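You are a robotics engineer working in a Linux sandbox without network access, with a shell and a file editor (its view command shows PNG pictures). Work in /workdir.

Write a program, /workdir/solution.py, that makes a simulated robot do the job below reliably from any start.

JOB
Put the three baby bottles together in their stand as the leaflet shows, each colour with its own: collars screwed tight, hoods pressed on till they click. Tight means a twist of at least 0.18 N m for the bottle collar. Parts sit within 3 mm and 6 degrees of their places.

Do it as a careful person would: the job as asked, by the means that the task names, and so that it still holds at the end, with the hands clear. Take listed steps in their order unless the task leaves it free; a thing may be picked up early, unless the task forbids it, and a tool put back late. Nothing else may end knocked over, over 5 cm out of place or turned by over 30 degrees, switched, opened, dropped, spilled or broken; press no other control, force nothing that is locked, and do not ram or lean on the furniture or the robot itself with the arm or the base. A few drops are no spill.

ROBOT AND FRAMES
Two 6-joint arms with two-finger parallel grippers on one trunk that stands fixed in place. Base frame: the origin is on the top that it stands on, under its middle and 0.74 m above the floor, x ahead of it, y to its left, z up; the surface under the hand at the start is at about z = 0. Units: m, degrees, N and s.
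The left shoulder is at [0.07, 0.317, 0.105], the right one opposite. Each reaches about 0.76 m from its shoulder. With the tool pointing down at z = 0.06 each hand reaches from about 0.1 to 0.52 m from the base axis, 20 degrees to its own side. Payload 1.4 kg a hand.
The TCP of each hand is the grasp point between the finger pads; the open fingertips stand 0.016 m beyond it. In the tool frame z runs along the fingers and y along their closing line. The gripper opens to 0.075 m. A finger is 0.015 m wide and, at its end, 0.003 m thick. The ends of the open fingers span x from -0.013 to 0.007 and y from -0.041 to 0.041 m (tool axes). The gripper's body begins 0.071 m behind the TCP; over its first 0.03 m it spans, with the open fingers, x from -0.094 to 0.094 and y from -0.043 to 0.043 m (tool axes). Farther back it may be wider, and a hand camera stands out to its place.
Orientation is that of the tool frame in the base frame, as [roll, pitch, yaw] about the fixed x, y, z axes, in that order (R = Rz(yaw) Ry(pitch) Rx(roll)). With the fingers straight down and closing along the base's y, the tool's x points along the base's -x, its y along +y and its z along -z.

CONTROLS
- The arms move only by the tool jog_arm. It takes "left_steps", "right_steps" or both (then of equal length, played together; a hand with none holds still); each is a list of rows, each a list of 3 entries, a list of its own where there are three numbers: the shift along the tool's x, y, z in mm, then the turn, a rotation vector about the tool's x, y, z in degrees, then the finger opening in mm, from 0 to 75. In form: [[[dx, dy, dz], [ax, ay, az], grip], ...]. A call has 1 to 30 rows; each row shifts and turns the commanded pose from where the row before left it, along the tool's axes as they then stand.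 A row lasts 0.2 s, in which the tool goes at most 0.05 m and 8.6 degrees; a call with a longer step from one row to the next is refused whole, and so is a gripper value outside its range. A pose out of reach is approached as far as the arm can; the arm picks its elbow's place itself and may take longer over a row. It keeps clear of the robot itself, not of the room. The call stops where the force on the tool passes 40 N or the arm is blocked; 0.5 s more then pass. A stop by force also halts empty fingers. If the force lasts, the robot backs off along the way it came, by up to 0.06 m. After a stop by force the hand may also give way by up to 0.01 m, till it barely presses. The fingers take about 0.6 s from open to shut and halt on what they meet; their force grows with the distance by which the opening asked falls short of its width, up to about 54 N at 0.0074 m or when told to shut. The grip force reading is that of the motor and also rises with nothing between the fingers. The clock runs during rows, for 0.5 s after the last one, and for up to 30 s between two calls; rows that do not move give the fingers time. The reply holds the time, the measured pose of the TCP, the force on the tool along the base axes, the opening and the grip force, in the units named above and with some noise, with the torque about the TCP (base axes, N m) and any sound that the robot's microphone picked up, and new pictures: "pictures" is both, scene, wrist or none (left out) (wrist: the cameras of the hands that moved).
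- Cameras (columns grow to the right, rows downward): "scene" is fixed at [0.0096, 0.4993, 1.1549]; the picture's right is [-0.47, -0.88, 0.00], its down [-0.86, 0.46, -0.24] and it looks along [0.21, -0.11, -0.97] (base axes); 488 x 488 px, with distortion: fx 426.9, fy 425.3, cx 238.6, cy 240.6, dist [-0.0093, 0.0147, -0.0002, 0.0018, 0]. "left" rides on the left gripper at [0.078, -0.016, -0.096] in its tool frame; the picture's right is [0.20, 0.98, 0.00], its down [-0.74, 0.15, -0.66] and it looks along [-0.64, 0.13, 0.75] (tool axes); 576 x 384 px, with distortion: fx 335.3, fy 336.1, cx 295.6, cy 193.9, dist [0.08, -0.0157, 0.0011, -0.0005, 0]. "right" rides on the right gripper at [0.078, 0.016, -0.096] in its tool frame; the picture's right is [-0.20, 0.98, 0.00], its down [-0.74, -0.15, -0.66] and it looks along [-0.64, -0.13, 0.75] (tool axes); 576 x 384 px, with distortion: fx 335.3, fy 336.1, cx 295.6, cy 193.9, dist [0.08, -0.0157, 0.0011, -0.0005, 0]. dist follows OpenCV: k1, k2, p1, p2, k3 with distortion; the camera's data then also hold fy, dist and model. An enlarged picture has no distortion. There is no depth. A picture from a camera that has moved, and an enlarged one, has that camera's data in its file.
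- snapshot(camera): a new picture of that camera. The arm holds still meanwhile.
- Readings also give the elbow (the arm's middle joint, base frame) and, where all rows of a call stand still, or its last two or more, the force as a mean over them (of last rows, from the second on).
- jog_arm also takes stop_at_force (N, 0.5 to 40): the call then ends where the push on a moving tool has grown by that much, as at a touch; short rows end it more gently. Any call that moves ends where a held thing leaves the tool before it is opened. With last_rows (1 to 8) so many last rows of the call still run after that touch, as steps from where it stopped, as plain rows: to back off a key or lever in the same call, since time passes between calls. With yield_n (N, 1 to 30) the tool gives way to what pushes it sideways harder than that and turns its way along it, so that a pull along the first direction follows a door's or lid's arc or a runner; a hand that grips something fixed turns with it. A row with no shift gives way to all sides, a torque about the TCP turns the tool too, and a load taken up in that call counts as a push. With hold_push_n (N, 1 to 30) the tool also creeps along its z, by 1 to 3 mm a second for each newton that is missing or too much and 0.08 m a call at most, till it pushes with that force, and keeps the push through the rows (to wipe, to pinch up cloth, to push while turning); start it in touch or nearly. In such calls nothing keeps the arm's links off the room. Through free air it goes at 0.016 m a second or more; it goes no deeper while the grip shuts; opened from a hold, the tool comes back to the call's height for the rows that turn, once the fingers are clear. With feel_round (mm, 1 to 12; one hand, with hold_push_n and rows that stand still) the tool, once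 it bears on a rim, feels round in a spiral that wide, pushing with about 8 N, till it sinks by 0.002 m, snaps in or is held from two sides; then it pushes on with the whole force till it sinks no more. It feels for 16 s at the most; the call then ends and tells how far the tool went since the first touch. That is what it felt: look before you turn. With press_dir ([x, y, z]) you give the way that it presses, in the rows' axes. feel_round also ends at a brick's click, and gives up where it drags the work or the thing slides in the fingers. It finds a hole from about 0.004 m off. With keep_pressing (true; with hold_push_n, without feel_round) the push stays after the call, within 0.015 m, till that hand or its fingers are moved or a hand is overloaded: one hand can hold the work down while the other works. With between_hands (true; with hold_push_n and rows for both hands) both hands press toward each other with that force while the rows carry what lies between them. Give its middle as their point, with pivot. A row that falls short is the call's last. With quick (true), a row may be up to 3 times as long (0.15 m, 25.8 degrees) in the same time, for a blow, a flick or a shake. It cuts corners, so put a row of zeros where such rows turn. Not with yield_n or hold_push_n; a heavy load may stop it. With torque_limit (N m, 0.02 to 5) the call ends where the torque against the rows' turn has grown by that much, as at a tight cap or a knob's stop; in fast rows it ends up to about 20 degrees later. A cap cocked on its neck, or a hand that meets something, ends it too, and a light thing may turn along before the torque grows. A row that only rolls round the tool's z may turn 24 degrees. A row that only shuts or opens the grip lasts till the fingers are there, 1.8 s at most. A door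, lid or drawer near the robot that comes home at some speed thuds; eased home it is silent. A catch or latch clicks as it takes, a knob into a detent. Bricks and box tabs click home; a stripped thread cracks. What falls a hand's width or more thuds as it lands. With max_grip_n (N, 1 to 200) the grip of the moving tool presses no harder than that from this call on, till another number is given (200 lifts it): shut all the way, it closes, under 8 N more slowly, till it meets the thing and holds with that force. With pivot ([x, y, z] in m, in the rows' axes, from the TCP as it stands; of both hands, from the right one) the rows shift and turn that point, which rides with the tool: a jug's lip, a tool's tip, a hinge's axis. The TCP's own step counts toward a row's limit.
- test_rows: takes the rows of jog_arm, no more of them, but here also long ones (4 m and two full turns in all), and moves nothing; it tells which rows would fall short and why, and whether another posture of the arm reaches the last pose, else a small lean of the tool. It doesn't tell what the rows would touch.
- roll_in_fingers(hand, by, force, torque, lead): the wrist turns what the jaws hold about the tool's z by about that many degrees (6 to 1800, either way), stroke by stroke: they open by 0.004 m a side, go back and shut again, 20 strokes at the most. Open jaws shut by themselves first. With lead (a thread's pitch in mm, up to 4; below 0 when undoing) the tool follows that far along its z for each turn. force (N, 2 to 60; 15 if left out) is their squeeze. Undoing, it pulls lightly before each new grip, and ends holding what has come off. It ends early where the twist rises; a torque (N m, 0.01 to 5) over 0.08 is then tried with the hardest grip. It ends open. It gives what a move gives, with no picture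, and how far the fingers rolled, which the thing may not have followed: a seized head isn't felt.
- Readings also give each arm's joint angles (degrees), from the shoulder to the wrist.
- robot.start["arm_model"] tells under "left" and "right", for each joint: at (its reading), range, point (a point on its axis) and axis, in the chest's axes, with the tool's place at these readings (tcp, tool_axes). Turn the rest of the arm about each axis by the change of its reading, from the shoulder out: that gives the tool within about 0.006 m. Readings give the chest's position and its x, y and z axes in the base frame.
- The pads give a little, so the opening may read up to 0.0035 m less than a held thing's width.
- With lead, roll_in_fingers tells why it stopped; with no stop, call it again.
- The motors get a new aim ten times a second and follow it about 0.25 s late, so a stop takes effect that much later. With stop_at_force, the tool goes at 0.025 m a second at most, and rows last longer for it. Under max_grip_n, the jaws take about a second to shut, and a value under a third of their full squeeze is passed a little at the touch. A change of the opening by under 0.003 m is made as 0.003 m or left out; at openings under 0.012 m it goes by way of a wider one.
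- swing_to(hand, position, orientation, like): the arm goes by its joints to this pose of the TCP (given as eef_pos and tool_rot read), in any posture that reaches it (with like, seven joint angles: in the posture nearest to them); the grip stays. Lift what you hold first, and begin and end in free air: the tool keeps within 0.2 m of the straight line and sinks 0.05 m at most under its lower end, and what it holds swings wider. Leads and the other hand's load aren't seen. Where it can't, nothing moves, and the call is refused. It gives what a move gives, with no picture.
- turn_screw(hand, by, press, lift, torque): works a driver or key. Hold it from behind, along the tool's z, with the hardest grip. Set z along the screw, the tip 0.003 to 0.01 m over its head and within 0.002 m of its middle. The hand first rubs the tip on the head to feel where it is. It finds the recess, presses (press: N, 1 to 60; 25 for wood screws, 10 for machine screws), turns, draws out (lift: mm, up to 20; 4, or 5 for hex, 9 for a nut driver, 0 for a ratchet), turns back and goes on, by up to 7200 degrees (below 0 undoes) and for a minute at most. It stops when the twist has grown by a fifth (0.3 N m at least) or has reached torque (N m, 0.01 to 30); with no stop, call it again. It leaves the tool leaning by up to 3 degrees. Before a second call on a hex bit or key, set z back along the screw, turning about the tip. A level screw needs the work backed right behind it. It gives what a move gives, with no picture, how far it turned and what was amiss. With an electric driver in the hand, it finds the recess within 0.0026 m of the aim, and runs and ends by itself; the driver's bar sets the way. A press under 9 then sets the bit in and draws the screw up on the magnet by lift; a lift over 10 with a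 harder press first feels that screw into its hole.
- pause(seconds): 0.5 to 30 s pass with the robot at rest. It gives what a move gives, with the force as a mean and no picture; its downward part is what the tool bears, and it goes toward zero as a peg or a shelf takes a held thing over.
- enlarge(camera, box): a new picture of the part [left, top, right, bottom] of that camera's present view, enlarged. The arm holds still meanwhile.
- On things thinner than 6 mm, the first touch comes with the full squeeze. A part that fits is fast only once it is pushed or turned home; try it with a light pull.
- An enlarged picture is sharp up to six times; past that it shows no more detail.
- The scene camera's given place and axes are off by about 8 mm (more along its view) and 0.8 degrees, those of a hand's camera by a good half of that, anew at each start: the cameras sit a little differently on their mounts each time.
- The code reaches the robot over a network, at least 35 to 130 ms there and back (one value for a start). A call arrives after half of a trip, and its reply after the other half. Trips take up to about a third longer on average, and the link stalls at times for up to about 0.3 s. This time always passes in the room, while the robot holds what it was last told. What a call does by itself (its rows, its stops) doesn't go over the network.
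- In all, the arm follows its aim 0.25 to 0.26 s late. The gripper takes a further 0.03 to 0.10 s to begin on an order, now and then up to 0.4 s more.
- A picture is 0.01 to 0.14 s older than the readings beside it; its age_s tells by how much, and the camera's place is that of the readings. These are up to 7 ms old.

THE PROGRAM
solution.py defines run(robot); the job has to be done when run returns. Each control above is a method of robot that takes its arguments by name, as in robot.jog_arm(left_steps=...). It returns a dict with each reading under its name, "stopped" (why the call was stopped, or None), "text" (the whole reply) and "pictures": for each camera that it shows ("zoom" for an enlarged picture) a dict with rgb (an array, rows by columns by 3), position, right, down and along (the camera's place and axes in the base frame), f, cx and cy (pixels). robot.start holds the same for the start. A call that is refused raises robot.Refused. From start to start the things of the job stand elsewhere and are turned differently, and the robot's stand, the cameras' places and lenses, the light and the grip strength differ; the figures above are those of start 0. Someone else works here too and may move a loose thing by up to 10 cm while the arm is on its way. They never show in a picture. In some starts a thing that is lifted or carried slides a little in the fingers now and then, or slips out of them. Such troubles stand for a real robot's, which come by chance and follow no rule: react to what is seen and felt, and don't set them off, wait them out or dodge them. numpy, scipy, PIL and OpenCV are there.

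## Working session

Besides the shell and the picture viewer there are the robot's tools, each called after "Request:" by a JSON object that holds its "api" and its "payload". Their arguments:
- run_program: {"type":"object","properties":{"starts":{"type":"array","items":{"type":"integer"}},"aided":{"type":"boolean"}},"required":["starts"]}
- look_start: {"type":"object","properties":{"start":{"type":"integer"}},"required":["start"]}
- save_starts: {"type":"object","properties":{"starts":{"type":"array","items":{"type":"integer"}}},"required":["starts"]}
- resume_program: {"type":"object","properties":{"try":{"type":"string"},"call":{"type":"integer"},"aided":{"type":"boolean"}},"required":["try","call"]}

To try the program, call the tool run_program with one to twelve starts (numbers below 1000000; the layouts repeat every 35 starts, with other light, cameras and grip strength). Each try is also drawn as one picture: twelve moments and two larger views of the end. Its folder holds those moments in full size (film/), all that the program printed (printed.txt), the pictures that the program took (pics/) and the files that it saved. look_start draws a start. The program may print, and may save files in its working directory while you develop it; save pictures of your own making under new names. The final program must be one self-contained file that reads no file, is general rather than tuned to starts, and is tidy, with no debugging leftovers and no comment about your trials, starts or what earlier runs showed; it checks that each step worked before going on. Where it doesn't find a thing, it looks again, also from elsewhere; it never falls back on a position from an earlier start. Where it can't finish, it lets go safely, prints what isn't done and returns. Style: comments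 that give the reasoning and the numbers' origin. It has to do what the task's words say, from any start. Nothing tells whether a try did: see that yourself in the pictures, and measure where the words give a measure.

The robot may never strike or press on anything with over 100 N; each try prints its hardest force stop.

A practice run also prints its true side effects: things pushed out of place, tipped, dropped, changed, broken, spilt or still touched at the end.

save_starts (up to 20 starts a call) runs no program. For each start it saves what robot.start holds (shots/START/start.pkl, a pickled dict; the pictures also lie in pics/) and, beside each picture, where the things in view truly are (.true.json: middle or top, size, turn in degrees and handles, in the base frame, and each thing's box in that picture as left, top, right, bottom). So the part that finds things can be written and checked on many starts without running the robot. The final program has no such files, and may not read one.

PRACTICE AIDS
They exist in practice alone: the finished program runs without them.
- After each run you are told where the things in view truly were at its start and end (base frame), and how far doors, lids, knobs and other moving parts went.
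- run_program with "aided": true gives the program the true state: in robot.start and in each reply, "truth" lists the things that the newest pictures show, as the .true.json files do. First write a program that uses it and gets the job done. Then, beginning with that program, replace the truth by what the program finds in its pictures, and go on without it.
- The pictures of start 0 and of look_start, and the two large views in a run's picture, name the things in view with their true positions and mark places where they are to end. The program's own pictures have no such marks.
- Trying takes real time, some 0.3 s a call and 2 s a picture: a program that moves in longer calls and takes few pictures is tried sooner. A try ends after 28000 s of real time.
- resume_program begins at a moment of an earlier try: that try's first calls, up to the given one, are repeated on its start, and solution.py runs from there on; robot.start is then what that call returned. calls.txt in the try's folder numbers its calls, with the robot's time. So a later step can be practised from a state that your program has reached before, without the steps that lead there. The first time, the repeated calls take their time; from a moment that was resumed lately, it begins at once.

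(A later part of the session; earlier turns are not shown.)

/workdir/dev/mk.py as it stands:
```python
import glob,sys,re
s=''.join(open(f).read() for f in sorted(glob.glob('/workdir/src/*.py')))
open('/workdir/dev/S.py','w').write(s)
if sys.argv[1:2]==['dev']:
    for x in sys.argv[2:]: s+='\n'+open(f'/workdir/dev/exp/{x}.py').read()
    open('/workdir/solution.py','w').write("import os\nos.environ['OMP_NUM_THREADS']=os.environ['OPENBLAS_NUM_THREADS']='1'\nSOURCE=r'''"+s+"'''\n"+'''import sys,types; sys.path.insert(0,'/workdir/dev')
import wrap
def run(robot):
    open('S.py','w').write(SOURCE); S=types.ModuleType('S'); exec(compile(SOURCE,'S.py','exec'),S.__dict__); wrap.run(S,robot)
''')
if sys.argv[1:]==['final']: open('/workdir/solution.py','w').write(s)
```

```bash
cd /workdir; python3 dev/mk.py final; cmp solution.py old/solution_run068.py && echo restored; for d in runs/067_start*; do echo == $d; grep "grip \|nudge\|trouble\|placed" $d/trace.txt | sed -n '/grip beige/,$p' | cut -c1-105; done
```

```text
restored
== runs/067_start3005
[291 502s] grip beige teat [0.42 0.37 0.02] axis [ 0.08 -0.05  1.  ] left lean 25 h 31 q [  9.  11. 111. 
[303 518s] trouble: the left arm was dropped on purpose
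[307 523s] grip beige teat [0.51 0.36 0.01] axis [ 0.01 -0.33  0.94] left lean 35 h 31 q [ 6. 37. 74. 64.
[317 544s] trouble: the left arm was stopped in row 4 (left hand): the held thing left the tool; the comm
[321 549s] grip beige teat [0.43 0.26 0.01] axis [ 0.63  0.68 -0.37] left lean 95 h 31 q [  5.  45.  74. 
[327 563s] trouble: the fingers do not get down round the beige teat
[333 578s] grip beige teat [0.08 0.45 0.01] axis [0.02 0.   1.  ] left lean 25 h 31 q [  71.  -23.  142. 
[344 596s] trouble: the left arm was dropped on purpose
[351 612s] grip beige teat [0.51 0.36 0.01] axis [-0.   -0.32  0.95] left lean 40 h 31 q [ 8. 27. 91. 44.
[364 635s] trouble: the left arm was dropped on purpose
[371 652s] grip SNUG beige teat [0.43 0.26 0.01] axis [ 0.63  0.69 -0.37] left lean 110 h 31 q [  4.  27.
[394 706s] grip beige teat [0.33 0.2  0.02] axis [-0.82 -0.45 -0.35] left lean 90 h 31 q [-45.  -2. 140. 
[417 756s] nudge beige teat [0.52 0.33 0.01] axis [ 0.19 -0.9  -0.38] left from [0.55 0.31 0.03] to [0.5 
[427 786s] grip beige teat [0.41 0.34 0.01] axis [0.01 0.   1.  ] left lean 25 h 31 q [  4.   5. 121.  30
[439 809s] trouble: the blue vent is no longer where it was
[442 815s] trouble: the blue vent is no longer where it was
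[484 909s] blue vent placed
[490 927s] grip beige teat [0.39 0.3  0.01] axis [ 0.01 -0.    1.  ] left lean 25 h 31 q [ -1.   1. 126. 
[509 962s] beige teat placed
[513 973s] nudge beige teat [0.5  0.33 0.01] axis [ 0.1  -0.93 -0.36] left from [0.54 0.34 0.02] to [0.48
[525 1006s] nudge beige teat [0.48 0.32 0.01] axis [ 0.46 -0.78 -0.42] left from [0.51 0.32 0.03] to [0.4
[535 1035s] nudge beige teat [0.44 0.32 0.02] axis [ 0.73 -0.51 -0.45] left from [0.48 0.32 0.03] to [0.4
[547 1070s] grip SNUG beige teat [0.43 0.29 0.01] axis [ 0.9   0.13 -0.41] left lean 115 h 31 q [  3.  35
[568 1111s] grip beige teat [0.33 0.21 0.02] axis [ 0.39  0.85 -0.36] left lean 95 h 31 q [ -0.  16. 118.
[589 1158s] grip beige teat [0.27 0.04 0.01] axis [0.03 0.   1.  ] left lean 25 h 31 q [-55.   4. 122.  3
[608 1187s] beige teat placed
[643 1276s] grip beige teat [0.08 0.46 0.01] axis [0.02 0.   1.  ] left lean 25 h 31 q [  73.  -21.  142.
[651 1287s] trouble: the left arm was stopped in row 5 (left hand): the held thing left the tool; the com
[659 1310s] grip beige teat [0.08 0.46 0.01] axis [-0.03  0.02  1.  ] left lean 15 h 31 q [ 87. -24. 143.
[680 1339s] beige teat placed
== runs/067_start3008
[279 489s] grip beige teat [ 0.39 -0.02  0.02] axis [ 0.02 -0.    1.  ] right lean 25 h 31 q [41. 24. 96.
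[304 519s] beige teat placed
[307 527s] grip beige teat [0.17 0.08 0.01] axis [ 0.02 -0.    1.  ] right lean 25 h 31 q [ 73.  16. 108.
[327 558s] beige teat placed
[329 562s] grip beige teat [ 0.5  -0.02  0.02] axis [0.02 0.   1.  ] right lean 25 h 31 q [33. 45. 62. 49
[348 587s] beige teat placed
== runs/067_start3011
[317 593s] grip beige teat [0.39 0.02 0.02] axis [0.01 0.   1.  ] right lean 25 h 31 q [44. 30. 87. 39.  
[339 621s] beige teat placed
[342 631s] grip beige teat [0.2  0.14 0.02] axis [-0.29 -0.    0.96] right lean 25 h 31 q [ 74.  35.  78.
[367 672s] beige teat placed
[369 676s] grip beige teat [0.53 0.   0.01] axis [ 0.01 -0.01  1.  ] right lean 30 h 31 q [32. 50. 56. 45
[381 696s] trouble: the right arm was dropped on purpose
[389 717s] grip beige teat [ 0.52 -0.02  0.01] axis [0.02 0.   1.  ] right lean 30 h 31 q [31. 46. 62. 43
[402 737s] trouble: the right arm was dropped on purpose
[410 758s] grip beige teat [ 0.52 -0.03  0.01] axis [ 0.02 -0.02  1.  ] right lean 25 h 31 q [30. 49. 56.
[424 779s] trouble: the right arm was dropped on purpose
[432 796s] grip beige teat [ 0.51 -0.03  0.01] axis [ 0.01 -0.    1.  ] right lean 25 h 31 q [30. 47. 59.
[461 832s] beige teat placed
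== runs/067_start3015
[301 547s] grip beige teat [0.43 0.02 0.02] axis [ 0. -0.  1.] right lean 25 h 31 q [41. 35. 79. 42. -1. 
[313 566s] trouble: the right arm was dropped on purpose
[317 572s] grip beige teat [0.34 0.02 0.02] axis [-0.  0.  1.] right lean 25 h 31 q [ 49.  21. 100.  35. 
[329 590s] trouble: the right arm was dropped on purpose
[333 596s] grip beige teat [ 0.17 -0.02  0.01] axis [-0.  0.  1.] right lean 25 h 31 q [ 70.  -3. 129.  2
[346 616s] trouble: the right arm was dropped on purpose
[356 636s] grip beige teat [ 0.23 -0.01  0.02] axis [ 0.91  0.01 -0.42] right lean 95 h 31 q [ 45.  39.  
[375 666s] grip beige teat [ 0.37 -0.04  0.02] axis [ 0.   -0.41  0.91] right lean 20 h 31 q [ 33.  19. 1
[394 693s] beige teat placed
[396 697s] grip beige teat [ 0.47 -0.1   0.01] axis [ 0.02 -0.01  1.  ] right lean 25 h 31 q [27. 29. 90.
[417 723s] beige teat placed
[419 727s] grip beige teat [0.43 0.02 0.02] axis [0.02 0.   1.  ] right lean 25 h 31 q [41. 36. 76. 44.  
[445 759s] beige teat placed
== runs/067_start3019
[284 512s] grip beige teat [0.49 0.07 0.02] axis [ 0.03 -0.    1.  ] right lean 35 h 31 q [41. 49. 59. 38
[300 539s] trouble: the right arm was dropped on purpose
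[302 543s] trouble: the beige teat has slipped
[308 555s] grip beige teat [0.29 0.31 0.02] axis [0.04 0.29 0.96] left lean 55 h 31 q [-16. -23. 146.  44
[317 569s] trouble: the grip on the beige teat failed at 10 mm
[322 576s] grip beige teat [0.34 0.05 0.02] axis [ 0.   -0.38  0.93] left lean 30 h 31 q [-47.  25.  92. 
[342 608s] beige teat placed
[350 636s] grip beige teat [0.27 0.37 0.01] axis [ 0.02 -0.    1.  ] left lean 0 h 31 q [ 13.  -2. 127.  
[363 659s] trouble: the left arm was dropped on purpose
[371 681s] grip beige teat [0.5  0.06 0.02] axis [0.03 0.01 1.  ] right lean 35 h 31 q [40. 49. 59. 39.  
[383 710s] trouble: the right arm was dropped on purpose
[393 737s] grip beige teat [0.5  0.06 0.02] axis [ 0.02 -0.    1.  ] right lean 40 h 31 q [41. 43. 72. 28
[403 753s] trouble: the right arm was stopped in row 4 (right hand): the held thing left the tool; the co
[413 779s] grip beige teat [0.5  0.06 0.02] axis [ 0.15 -0.09  0.98] right lean 35 h 31 q [37. 53. 52. 45
[439 820s] beige teat placed
[442 827s] grip beige teat [0.32 0.24 0.02] axis [0.02 0.05 1.  ] right lean 40 h 31 q [64. 53. 52. 38. -
[468 864s] beige teat placed
== runs/067_start3023
[509 903s] grip beige teat [0.34 0.52 0.02] axis [0.01 0.   1.  ] left lean 25 h 31 q [ 38.   9. 115.  31
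[530 928s] beige teat placed
[532 931s] grip beige teat [0.26 0.46 0.01] axis [-0.01 -0.25  0.97] left lean 25 h 31 q [ 36.  -7. 130. 
[543 947s] trouble: the left arm was dropped on purpose
[547 955s] grip beige teat [0.01 0.53 0.01] axis [0.02 0.   1.  ] left lean 35 h 31 q [116.  -3. 129.  59
[572 992s] beige teat placed
[574 998s] grip beige teat [0.28 0.5  0.02] axis [ 0.2  -0.9  -0.39] left lean 80 h 31 q [ 11.  11. 131. 
[586 1021s] trouble: the left arm was dropped on purpose
[594 1042s] grip beige teat [0.28 0.43 0.01] axis [ 0.37  0.86 -0.36] left lean 95 h 31 q [ 40.  27. 102.
[612 1071s] grip beige teat [0.35 0.39 0.01] axis [0.02 0.01 1.  ] left lean 25 h 31 q [ 19.  -2. 128.  3
[623 1091s] trouble: the left arm was dropped on purpose
[687 1274s] trouble: no beige teat found
[696 1298s] grip beige teat [0.46 0.35 0.02] axis [-0.73 -0.02  0.68] left lean -25 h 31 q [  8.  17. 105
[714 1337s] grip beige teat [0.33 0.36 0.01] axis [-0.07  0.03  1.  ] left lean 25 h 31 q [ 21.  -3. 128.
[721 1351s] trouble: the grip on the beige teat failed at 8 mm
[731 1370s] grip beige teat [0.28 0.44 0.01] axis [ 0. -0.  1.] left lean 25 h 31 q [ 38.  -6. 131.  42. 
[750 1397s] beige teat placed
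== runs/067_start3026
[271 511s] grip beige teat [0.43 0.16 0.01] axis [ 0.01 -0.01  1.  ] left lean 35 h 31 q [-20.  11. 119. 
[297 546s] beige teat placed
[300 554s] grip beige teat [0.28 0.36 0.02] axis [0.13 0.19 0.97] left lean 25 h 31 q [ 17.  -8. 131.  48
[312 572s] trouble: the left arm was dropped on purpose
[316 578s] grip beige teat [0.52 0.31 0.02] axis [ 0.02 -0.    1.  ] left lean 40 h 31 q [  1.  20. 108. 
[329 597s] trouble: the left arm was dropped on purpose
[340 628s] grip beige teat [0.53 0.29 0.01] axis [ 0.4  -0.05  0.91] left lean 40 h 31 q [-1. 43. 65. 56.
[354 649s] trouble: the left arm was dropped on purpose
[360 660s] beige teat placed
[365 677s] grip beige teat [0.37 0.26 0.02] axis [ 0.01 -0.01  1.  ] left lean 30 h 31 q [ -7.  -6. 132. 
[387 704s] beige teat placed
== runs/067_start3032
[281 491s] grip beige teat [0.25 0.54 0.02] axis [ 0.02 -0.    1.  ] left lean 25 h 31 q [ 51.  -4. 128. 
[295 515s] trouble: the left arm was dropped on purpose
[299 520s] grip beige teat [0.43 0.57 0.02] axis [ 0.01 -0.01  1.  ] left lean 25 h 31 q [36. 30. 87. 38.
[323 554s] beige teat placed
[325 560s] grip beige teat [0.34 0.62 0.02] axis [0.02 0.27 0.96] left lean 25 h 31 q [ 52.  35.  77.  58
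[336 580s] trouble: the left arm was dropped on purpose
[344 594s] grip beige teat [0.33 0.61 0.02] axis [0.02 0.33 0.94] left lean 25 h 31 q [ 53.  37.  73.  63
[357 615s] trouble: the left arm was dropped on purpose
[363 629s] grip beige teat [0.28 0.52 0.02] axis [ 0.02 -0.    1.  ] left lean 25 h 31 q [ 45.  -3. 128. 
[387 660s] beige teat placed
[389 667s] nudge beige teat [0.32 0.56 0.02] axis [-0.82 -0.45 -0.36] left from [0.35 0.57 0.04] to [0.31
[401 699s] grip beige teat [0.3  0.55 0.02] axis [-0.71 -0.62 -0.33] left lean -80 h 31 q [ 48.   1. 132.
[423 735s] grip beige teat [0.25 0.66 0.01] axis [ 0.02 -0.01  1.  ] left lean 25 h 31 q [ 62.  19. 104. 
[444 763s] beige teat placed
```

```bash
cd /workdir; awk -F'[][ ]' '$2>=328 && $2<=366' runs/067_start3026/trace.txt | cut -c1-260; cat dev/lk.py dev/seq.py
```

```text
[329 597s] trouble: the left arm was dropped on purpose
[334 608s]   look r  inspect<suppose gr93/3 pc85/8 bv97/3 e(-2.2,-0.1,-2.0) t1/0 gb77/6 pb75/10 yb67/5 bt80/10 bt47/8! -beige teat
[336 615s]   look r  find  +beige teat[0.53 0.29 0.02] +beige teat[0.37 0.27 0.02]
[340 628s]   look l  inspect<find bt78/10
[340 628s] grip beige teat [0.53 0.29 0.01] axis [ 0.4  -0.05  0.91] left lean 40 h 31 q [-1. 43. 65. 56.  2.  6.] 0.1s
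[342 631s]   look l  check<pick bt89/6 e(-3.2,-0.1,-2.8) t25/25
[345 635s]   look l  check<pick bt91/10 e(-3.0,-0.1,-2.4) t25/25
[352 644s]   look l  watch bt*83/7 e(-2.5,-0.1,-1.8) t25/23
[352 644s] put beige teat lean 40 open 0.0101 q [-61.  19.  81.  40.  -0.   1.]
[352 644s] DROP beige teat row 5 of 17
[354 649s] trouble: the left arm was dropped on purpose
[359 660s]   look r  inspect<suppose gr80/6 yr78/6 gb63/9 pb42/3? yb63/10 bt84/9 bt70/9
[360 660s]   look r  sitting<accept gr79/6 yr79/6 gb66/9 pb59/3 yb61/10 bt84/9 bt69/8
[360 660s] sits True [-1.44 -0.49 -1.44] tilt 2.4
[360 660s] beige teat placed
[362 668s]   look r  inspect<suppose pr81/3 gb69/6 pb72/8 bt89/3 bt93/10 bt51/10! -beige teat
[365 677s]   look l  inspect<find bt96/10
[365 677s] grip beige teat [0.37 0.26 0.02] axis [ 0.01 -0.01  1.  ] left lean 30 h 31 q [ -7.  -6. 132.  24.   0.   1.] 0.2s
"show looks of a run: lk.py RUN n1 n2 ... [-r refit] [-z zoom] [-c x0,y0,x1,y1]"
import sys,glob; sys.path.insert(0,'/workdir/dev')
from sv import *
def looks(run):
    out={}; f=open(run+'/looks.pkl','rb')
    while True:
        try: d=pickle.load(f); out[d['n']]=d
        except EOFError: return out
def find(run): return run if '/' in run else sorted(glob.glob(f'/workdir/runs/*{run}'))[-1]
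class FA:
    foot=Arm.foot; camera=Arm.camera
def view_of(L,d):
    a=FA(); a.__dict__.update({k:d[k] for k in 'side faults mount wood motors slack opening'.split()})
    return View(a,getpic(L[d['n']][3],d['side'])).developed()
def items(v,d,refit):
    out=[]
    for r in d['rec']:
        o=[Thing(*x) for x in r['others']]
        s=fit(v,Thing(*r['guess']),r['cov'],o,r['guess'][0]=='teat') if refit else r['fit'] and Sighting(Thing(*r['fit']),None,r['score'],r['share'])
        if s and s.share>.2: out.append((s,(0,0,255) if s.score<.5 else (255,0,0),o))
    return out
if __name__=='__main__':
    a=sys.argv[1:]; opt=lambda k,d: (a.pop(a.index(k)+1),a.remove(k))[0] if k in a else d
    z=int(opt('-z',1)); c=opt('-c',None); cols=int(opt('-n',2)); refit='-r' in a and not a.remove('-r'); raw='-p' in a and not a.remove('-p')
    run=find(a[0]); L=load(run); K=looks(run); ims=[]
    for n in map(int,a[1:]):
        n=max(k for k in K if k<=n); d=K[n]; v=view_of(L,d)
        for it in [items(v,d,refit)]+[[]]*raw:
            im=draw(v,it,z)
            if c: x0,y0,x1,y1=[z*int(x) for x in c.split(',')]; im=im[y0:y1,x0:x1].copy()
            else: im=im[:345*z]
            cv2.putText(im,str(n),(4,16),0,.6,(255,255,255),2); ims.append(im)
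    cols=min(cols,len(ims)); ims+=[0*ims[0]]*(-len(ims)%cols)
    cv2.imwrite('/workdir/v/a.png',np.vstack([np.hstack(ims[i:i+cols]) for i in range(0,len(ims),cols)]))
import sys,glob,os
import numpy as np, cv2
from PIL import Image
d,a,b=f'/workdir/runs/{sys.argv[1]}',int(sys.argv[2]),int(sys.argv[3]); step=int(sys.argv[4]) if len(sys.argv)>4 else 1
out=sys.argv[5] if len(sys.argv)>5 else 'a'
fs=sorted([f for f in glob.glob(d+'/pics/*.png') if 'scene' not in f and a<=int(os.path.basename(f).split('_')[0])<=b],key=lambda f:int(os.path.basename(f).split('_')[0]))[::step]
t=[]
for f in fs:
    im=cv2.resize(np.array(Image.open(f).convert('RGB'))[:340],(320,189),interpolation=cv2.INTER_AREA)
    im=np.uint8(np.clip((im/255.)**.75*255,0,255)).copy()
    cv2.putText(im,os.path.basename(f)[:-4],(4,15),0,.5,(255,255,255),2); t.append(im)
while len(t)%6: t.append(t[0]*0)
Image.fromarray(np.vstack([np.hstack(t[i:i+6]) for i in range(0,len(t),6)])).save(f'/workdir/v/{out}.png'); print(len(fs))
```

View /workdir/runs/067_start3026/film.png

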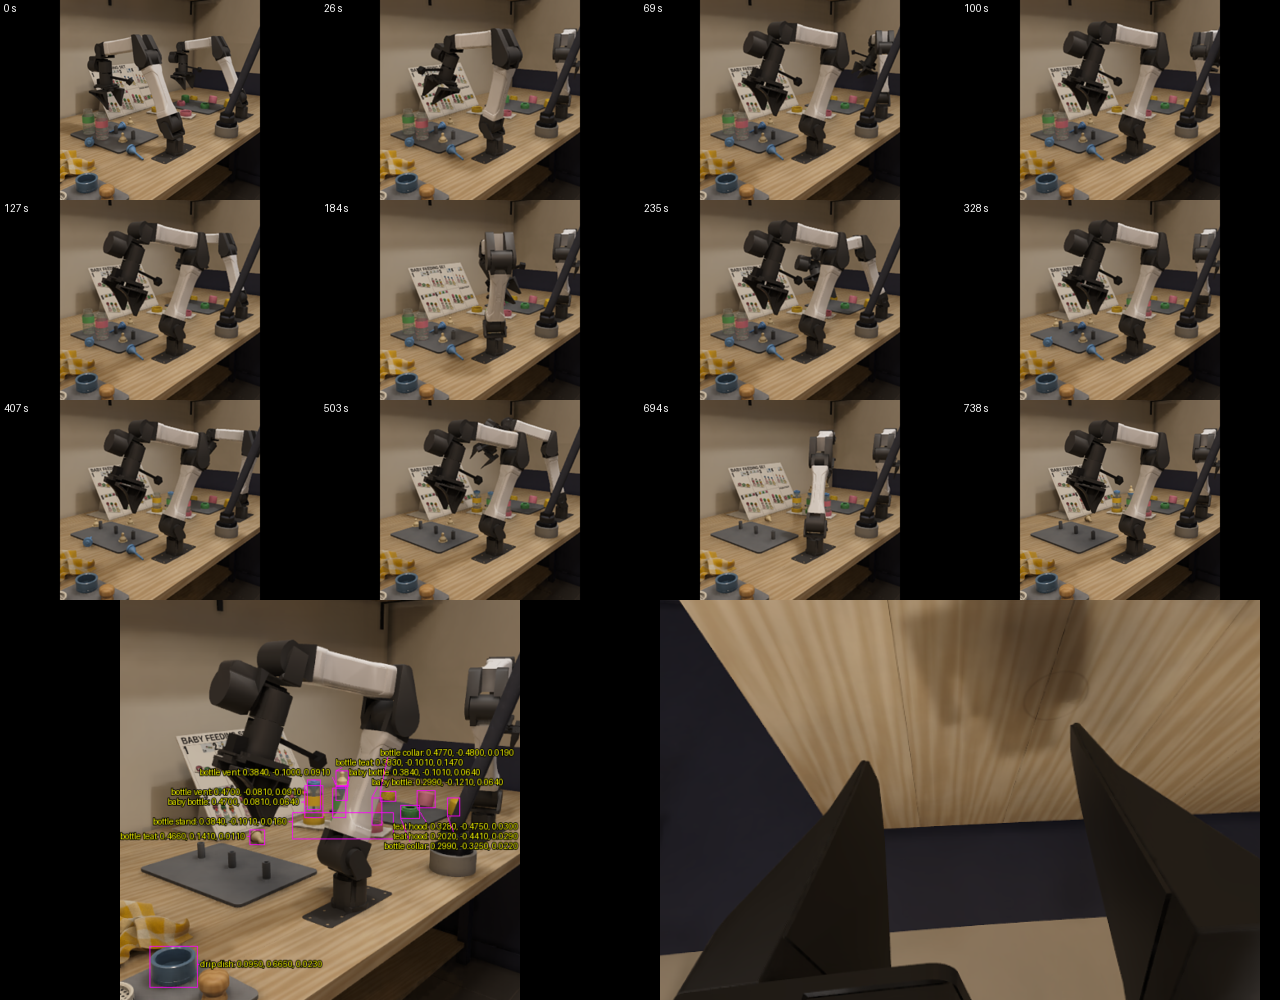

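```bash
cd /workdir; wc -l src/*.py solution.py; cmp solution.py old/solution_run068.py && echo same; cat src/30*.py
```

```text
    84 src/00_head.py
    67 src/10_kin.py
    88 src/15_parts.py
    59 src/17_hand.py
    27 src/18_faults.py
   417 src/20_sight.py
   331 src/30_world.py
   118 src/40_plan.py
   179 src/45_arm.py
   106 src/47_hold.py
   183 src/50_job.py
   712 src/60_job.py
  2371 solution.py
  4742 total
same


# ------------------------------------------------------------------------------ what is where

CELL = .003
SURE = 1.2                                          # credit that no single picture can give


class World:
    """One Kalman filter over both arms' faults and all things' places and axes. Each sighting thus
    both finds a thing and calibrates the arm, and the newest one counts most where the hand now is."""

    def __init__(self, arms):
        self.arms, self.things = arms, []
        self.covariance = block_diag(fault_covariance(), fault_covariance())
        self.looked_from = {arm: arm.motors for arm in arms}
        self.last_seen = {}                         # where each sort of part last went missing
        self.leaflet = 1, 0, 0                      # x of its foot, least and most y; once they are known
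        self.tray = np.inf                          # the y from which on the tray with other things may stand
        self.dropped = set()                        # the sorts that may lie any way up

    def rows(self, member):
        size = len(FAULT_SPREAD)
        if member in self.arms:
            return size * self.arms.index(member) + np.arange(size)
        return 2 * size + 6 * self.things.index(member) + np.arange(6)

    def add(self, thing, shift, tilt):
        self.things.append(thing)
        self.covariance = block_diag(self.covariance, thing.spread(shift, tilt))

    def remove(self, thing):
        for axis in (0, 1):
            self.covariance = np.delete(self.covariance, self.rows(thing), axis)
        self.things.remove(thing)

    def lose(self, thing):
        if thing.rested or thing.holder:
            place = thing.holder.pose()[0] if thing.holder else thing.place
            self.last_seen.setdefault((thing.colour, thing.kind), []).append(place)
        self.remove(thing)

    def renew(self, thing, pose, shift, tilt, holder=None):
        """Start a thing afresh at the pose of another."""
        self.remove(thing)
        thing.place, thing.axis, thing.dent, thing.holder = pose.place, pose.axis, pose.dent, holder
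        self.add(thing, shift, tilt)

    def shake(self, things, shift, tilt=0.):
        """These things may have been moved a little, all as one."""
        rows = np.concatenate([self.rows(thing) for thing in things])
        self.covariance[np.ix_(rows, rows)] += np.tile(things[0].spread(shift, tilt), (len(things),) * 2)

    def joined(self, rates):
        whole = np.zeros((len(next(iter(rates.values()))), len(self.covariance)))
        for member, rate in rates.items():
            whole[:, self.rows(member)] = rate
        return whole

    def learn(self, rates, misfit, noise, limit=np.inf):
        """Take in a measurement that misses its forecast by `misfit` and changes with the members at
        these rates. One that is off by many times the spread counts less; beyond `limit`, not at all."""
        rates = self.joined(rates)
        shared = self.covariance @ rates.T
        spread = rates @ shared + noise
        surprise = misfit @ np.linalg.solve(spread, misfit)
        if surprise > limit:
            return False
        gain = np.linalg.solve(spread * max(1, surprise / (6 + 2 * len(misfit))), shared.T).T
        self.covariance = self.covariance - gain @ shared.T
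        self.covariance = (self.covariance + self.covariance.T) / 2
        change = gain @ misfit
        for arm in self.arms:
            arm.faults = arm.faults + change[self.rows(arm)]
        for thing in self.things:
            thing.nudge(change[self.rows(thing)])
        return True

    def learn_mount(self, views):
        """Where the fingers show tells how the camera sits on the hand."""
        arm, misfit, mount = views[0].arm, mount_misfit(views), slice(MOUNT_SHIFT.start, MOUNT_TURN.stop)
        spread, x = FAULT_SPREAD[mount], np.zeros(6)

        def residuals(x):
            return np.r_[misfit(np.r_[np.zeros(mount.start), x * spread, 0, 0, 0]) / 2, x]

        def rates(x):
            return np.array([residuals(x + e) - residuals(x - e) for e in .02 * np.eye(6)]).T / .04

        for softness in (10, 3, .7):
            best = least_squares(residuals, x, rates, loss="cauchy", f_scale=softness)
            x = best.x
        arm.faults[mount], rows = x * spread, self.rows(arm)[mount]
        information = best.jac.T @ best.jac + np.eye(6)
        self.covariance[np.ix_(rows, rows)] = np.linalg.inv(information) * np.outer(spread, spread)

    def rest(self, thing):
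        """A loose thing touches the table or a board; a ring stands level on its plate."""
        thing.rested = True
        if thing.kind == "ring":
            misfit = np.r_[BOARD, 0, 0] - thing.state()[2:5]
            self.learn({thing: np.eye(6)[2:5]}, misfit, np.diag([.0003, .002, .002]) ** 2, 60)
            return
        r, h, z = thing.lowest()
        rate = np.r_[UP, -r * unit(thing.axis[:2]), h]
        self.learn({thing: rate[None]}, np.array([BOARD / 2 - z]), np.array([[.004 ** 2]]), 16)

    def tie(self, thing, base, height, shift, tilt):
        """The thing sits on the other's axis at this height, within a shift and a tilt."""
        rate = np.eye(6) + height * np.eye(6, k=3)
        self.learn({thing: np.eye(6), base: -rate}, rate @ base.state() - thing.state(),
                   np.diag(np.r_[shift, tilt, tilt, 1] ** 2))

    def forecast(self, view, thing):
        """The thing in the camera's frame, and how that changes with the arm's faults and its own state."""
        arm, small = view.arm, 1e-5
        faults = arm.faults + np.r_[[0 * arm.faults], small * np.eye(len(arm.faults))]
        p, R = arm.camera(faults) if thing.holder else view.pose(faults)
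        states = np.c_[apply(R.swapaxes(1, 2), thing.place - p), thing.axis @ R]
        return thing.within(p[0], R[0]), {arm: (states[1:] - states[0]).T / small, thing: block_diag(R[0].T, R[0].T)}

    def take_in(self, view, thing, sighting, limit):
        guess, rates = self.forecast(view, thing)
        return self.learn(rates, sighting.thing.state() - guess.state(), sighting.covariance, limit)

    def in_view(self, view):
        """The things in front of the camera, each in the camera's frame."""
        pose, camera = view.pose(), view.arm.camera()
        seen = {t: t.within(*camera if t.holder else pose) for t in self.things if t.holder in (None, view.arm)}
        return {t: s for t, s in seen.items() if .03 < s.middle()[2] and norm(s.middle()) < .6
                and (abs(s.middle()[:2]) - .03 < s.middle()[2] * view.centre / view.f).all()}

    def drift(self, view):
        """What was learnt of the wander fades over some 30 degrees of the joints' way."""
        arm, rows = view.arm, self.rows(view.arm)[WANDER]
        kept = np.exp(-norm(view.motors - self.looked_from[arm]) / rad(30) - .01)
        self.looked_from[arm], arm.faults[WANDER] = view.motors, kept * arm.faults[WANDER]
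        self.covariance[rows] *= kept
        self.covariance[:, rows] *= kept
        self.covariance[rows, rows] += (1 - kept ** 2) * FAULT_SPREAD[WANDER] ** 2

    def two_faced(self, thing):
        """Whether it may be the other way round. The band of a lying bottle is the same both ways, and so
        nearly is the outline of a fallen collar or hood; only printed lines and inner edges tell."""
        fallen = thing.kind in ("collar", "hood") and (thing.colour, thing.kind) in self.dropped
        return not (thing.holder or thing.seated) and (fallen or thing.kind == "bottle" and thing.axis[2] < .5)

    def in_stand(self, thing):
        """Whether it stands upright on a stack's axis."""
        return not thing.holder and thing.axis[2] > .95 and any(
            t.seated and norm((t.place - thing.place)[:2]) < .01 for t in self.things)

    def proof(self, thing, sighting):
        """The most that a sighting can prove. End on, a fallen teat is a mere disc, like any wooden knob."""
        end_on = abs(unit(sighting.thing.middle()) @ sighting.thing.axis) > np.cos(rad(35))
        return .7 if end_on and thing.kind == "teat" and thing.axis[2] < .9 and not thing.holder else 1

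    def nearby(self, view, thing, others):
        """A plain sighting of a loose part that has missed its forecast, if there is one. It may have rolled,
        or the arm may err more than was thought. Over its seat, a collar or hood may also hang crooked, by 25
        degrees about a point 13 mm below its foot; against parts of its own colour it then matches less well."""
        cases, plain = [(thing, .008, 4, .8)], []
        if thing.kind in ("collar", "hood") and self.in_stand(thing):
            cases += [(Thing(thing.kind, thing.colour, thing.at(-.01) + .013 * axis, axis), .003, 8, .66)
                      for axis in tilted(25, 8)]
        for pose, shift, tilt, enough in cases:
            guess = pose.within(*view.pose())
            sighting = fit(view, guess, guess.spread(shift, rad(tilt)), others, thing.kind == "teat")
            if sighting and sighting.score > enough and sighting.share > .5:
                plain.append(sighting)
        return max(plain, key=lambda sighting: sighting.score, default=None)

    def track(self, view, thing):
        """Follow a known thing into a view: its score, 0 if it is missing, None if it is hidden."""
        guess, rates = self.forecast(view, thing)
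        rates = self.joined(rates)
        others = [seen for t, seen in self.in_view(view).items() if t is not thing]
        faint = thing.kind == "teat" or bool(thing.holder)          # a held part lies in the hand's shadow
        sighting = fit(view, guess, rates @ self.covariance @ rates.T, others, faint)
        if not sighting or sighting.share < .25:
            return None
        # A teat's outline also fits the top of a bare vent, by up to two thirds.
        enough = .68 if thing.kind == "teat" and self.in_stand(thing) else GOOD
        taken = sighting.score >= enough and self.take_in(view, thing, sighting, 60)
        if not (taken or thing.seated or thing.holder):
            other = sighting if sighting.score > .8 and sighting.share > .5 else self.nearby(view, thing, others)
            if other:
                self.shake([thing], .01, rad(15))
                sighting, taken = other, self.take_in(view, thing, other, 60)
        if not taken:
            # From above, a bottle's band and its ring run together and match by as little as a quarter.
            merged = thing.kind in ("ring", "bottle") and .25 < sighting.score < GOOD and self.in_stand(thing)
            if merged or sighting.share < (.6 if sighting.score > .15 else .4):
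                return None
            thing.credit -= SURE * sighting.share * ramp(-norm(guess.middle()), -.6, -.35)
            return 0
        # Seen from near by, true parts match by 0.8 or more, and other things by 0.67 at the most.
        thing.best = max(thing.best, min(sighting.score * min(sighting.share + .2, 1), self.proof(thing, sighting)))
        proven = thing.best > .72 or thing.credit > SURE or thing.seated
        thing.credit = min(thing.credit + sighting.score * sighting.share, 1.9 * SURE if proven else SURE)
        if self.two_faced(thing):
            twin = fit(view, sighting.thing.reversed(), sighting.covariance * 1e-6, others)
            thing.sense += (sighting.score - twin.score) * sighting.share if twin else 0
            if thing.sense < 0:
                thing.sense *= -1
                self.renew(thing, thing.reversed(), .003, rad(4))
        return sighting.score

    def follow(self, stacks, views):
        """Slide and turn the stand, with all that is in it, to where the views show the most of its colours."""
        parts, middle = sum(stacks, []), np.mean([stack[0].place for stack in stacks], 0)
        ticks, turns, merit = np.arange(-.08, .081, .004), about(2, rad(np.arange(-24, 25, 3))), 0
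        middles = middle + np.stack(np.meshgrid(ticks, ticks, [0]), -1).reshape(-1, 3)
        for part in (part for part in parts if part.colour in COLOURS):
            r, h = np.array(OUTLINE[part.kind]).T / 1000            # two circles just inside its skin
            points = np.concatenate([part.at(height) + (r.max() - .002) * np.array(tilted(90, 10))
                                     for height in (h.min() + .003, h.max() - .003)])
            moved = (middles[:, None, None] + (points - middle) @ turns.swapaxes(1, 2)).reshape(-1, len(points), 3)
            for view in views:
                p, R = view.pose()
                like = blur(view.likeness[part.colour], 2) * ~view.fingers
                merit += sample(like, view.pixel((moved - p) @ R)).sum(1)
        i, j = divmod(merit.argmax(), len(turns))
        for part in parts:
            part.place, part.credit = middles[i] + turns[j] @ (part.place - middle), 1.9 * SURE
        for stack in stacks:
            self.shake(stack, np.array([.003, .003, 0]))

    def missing(self):
        """The sorts of part of which not all are known for sure."""
        sure = [(t.colour, t.kind) for t in self.things if t.credit > SURE or t.seated or t.holder]
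        return {(colour, kind) for colour in KINDS for kind in KINDS[colour]
                if sure.count((colour, kind)) < (3 if kind in ("vent", "teat") else 1)}

    def study(self, view, covered=()):
        """Bring everything up to date from a view; returns what `track` said of each thing."""
        self.drift(view)
        # The plainest things come first, so that the faint ones are sought in a narrow place.
        order = sorted(self.in_view(view), key=lambda t: (not t.holder, t.kind in ("bottle", "teat"), -t.credit))
        shown = {thing: self.track(view, thing) for thing in order if thing not in covered}
        # A thing lying about that fits poorly may be of another kind, or tilted: it is sought anew.
        poor = [t for t, score in shown.items() if score is not None and not (t.seated or t.holder)
                and score < .8 and t.best < .9 and not (score and self.in_stand(t))]
        wanted = self.missing() | {(t.colour, kind) for t in poor for kind in KINDS[t.colour]}
        known = [seen for t, seen in self.in_view(view).items()
                 if t not in poor and shown.get(t) != 0 or t.seated or t.holder]
        for sighting in discover(view, known, wanted, self.dropped):
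            thing = sighting.thing.carried(*view.pose())
            rivals = [t for t in self.things if not t.holder and t.colour == thing.colour
                      and norm(t.middle() - thing.middle()) < .028]
            if all(not t.seated and (shown.get(t) == 0 or sighting.score > max(shown.get(t) or 0, t.best - .05) + .06)
                   for t in rivals):
                for rival in rivals:
                    self.remove(rival)
                self.add(thing, .1, 1)
                self.take_in(view, thing, sighting, np.inf)
                thing.credit = thing.best = min(sighting.score * sighting.share, self.proof(thing, sighting))
        self.weed()
        return shown

    def weed(self):
        """Forget what was missed too often, and what has turned out to be in the very place of a surer
        thing. Also the leaflet's drawings, which seem to lie in or behind it, and whatever is on the
        tray at the table's near edge."""
        foot, y_low, y_high = self.leaflet
        for thing in [t for t in self.things if not (t.seated or t.holder)]:
            x, y, z = thing.middle()
            double = any(t is not thing and not t.holder and t.colour == thing.colour
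                         and (t.seated or t.credit >= thing.credit) and norm(t.middle() - thing.middle()) < .012
                         for t in self.things)
            drawn = x > foot + .17 or x - z * np.tan(rad(30)) > foot + .004 and y_low + .015 < y < y_high - .015
            if double or drawn or x < .14 and y > self.tray:
                self.remove(thing)
            elif thing.credit < .1:
                self.lose(thing)
            elif thing.credit > SURE and not thing.rested:
                self.rest(thing)


class Table:
    """What the pictures show of the top itself, averaged over all views on a grid of 3 mm: where it
    is bare wood, how deep its tint is, and where it is black at the height of the pegs' holes."""

    def __init__(self):
        self.cells = np.stack(np.meshgrid(np.arange(0, .7, CELL), np.arange(-.9, .92, CELL), indexing="ij"), -1)
        self.sums, self.counts = np.zeros((2, 3) + self.cells.shape[:2], np.float32)

    def add(self, view):
        p, R = view.pose()
        grey = view.image.mean(2)
        wood = (abs(view.cold) < .07) & (abs(view.deep) < .2)
        around = cv2.medianBlur(grey.astype(np.uint8), 25)
        hole = ramp(1 - grey / (around + 5.), .45, .65) * (blur(wood, 6) < .5)
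        for layer, (z, image) in enumerate(((0, wood), (0, np.clip(view.deep, -.25, .1)), (PEG_TOP, hole))):
            points = (self.cells - p[:2]) @ R[:2] + (z - p[2]) * R[2]
            pixels = view.pixel(points)
            usable = sample(np.float32(~view.fingers), pixels) * (norm(points, axis=-1) < .5)
            self.sums[layer] += usable * sample(np.float32(image), pixels)
            self.counts[layer] += usable

    def mean(self, layer):
        return self.sums[layer] / (self.counts[layer] + .5)

    def spots(self, radius):
        """Places 3 cm apart with bare wood all round."""
        clearing = CELL * cv2.distanceTransform(np.uint8(self.mean(0) > .5), cv2.DIST_L2, 0)
        return self.cells[::10, ::10][clearing[::10, ::10] > radius]

    def leaflet(self, middle):
        """The leaflet's foot, 0.42 m long and roughly behind the stand, is a step from the wood's tint
        to the paper's. Returns its x and its least and most y, with room for its being askew."""
        x, y = np.moveaxis(self.cells, -1, 0)
        deep = blur(self.mean(1), 1)
        step = np.clip(np.roll(deep, 4, 0) - np.roll(deep, -4, 0), 0, .15)
        best = np.argmax(cv2.blur(step, (round(.42 / CELL), 3)) * (x > .42) * (x < .62) * (abs(y - middle) < .11))
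        return x.flat[best] - .008, y.flat[best] - .222, y.flat[best] + .222

    def pegs(self, things, leaflet):
        """The row of three black spots that is not made of collars, print or the robot's screws."""
        black = np.minimum(blur(self.mean(2), 1), .3)
        x, y = np.moveaxis(self.cells, -1, 0)
        black[(x < .12) | (x > leaflet[0] - .03) & (y > leaflet[1]) & (y < leaflet[2]) | (y < leaflet[1])] = 0
        for thing in things:
            if thing.kind == "collar":
                black[norm(self.cells - thing.place[:2], axis=-1) < .045] = 0
        rows = []
        for step in PEG_PITCH * about(2, rad(np.arange(0, 180, 1.5)))[:, :2, 0]:
            shift = np.round(step / CELL).astype(int)
            total = black + np.roll(black, shift, (0, 1)) + np.roll(black, -shift, (0, 1))
            rows.append((total.max(), self.cells.reshape(-1, 2)[total.argmax()] + np.outer([-1, 0, 1], step)))
        return max(rows, key=lambda row: row[0])[1]
```

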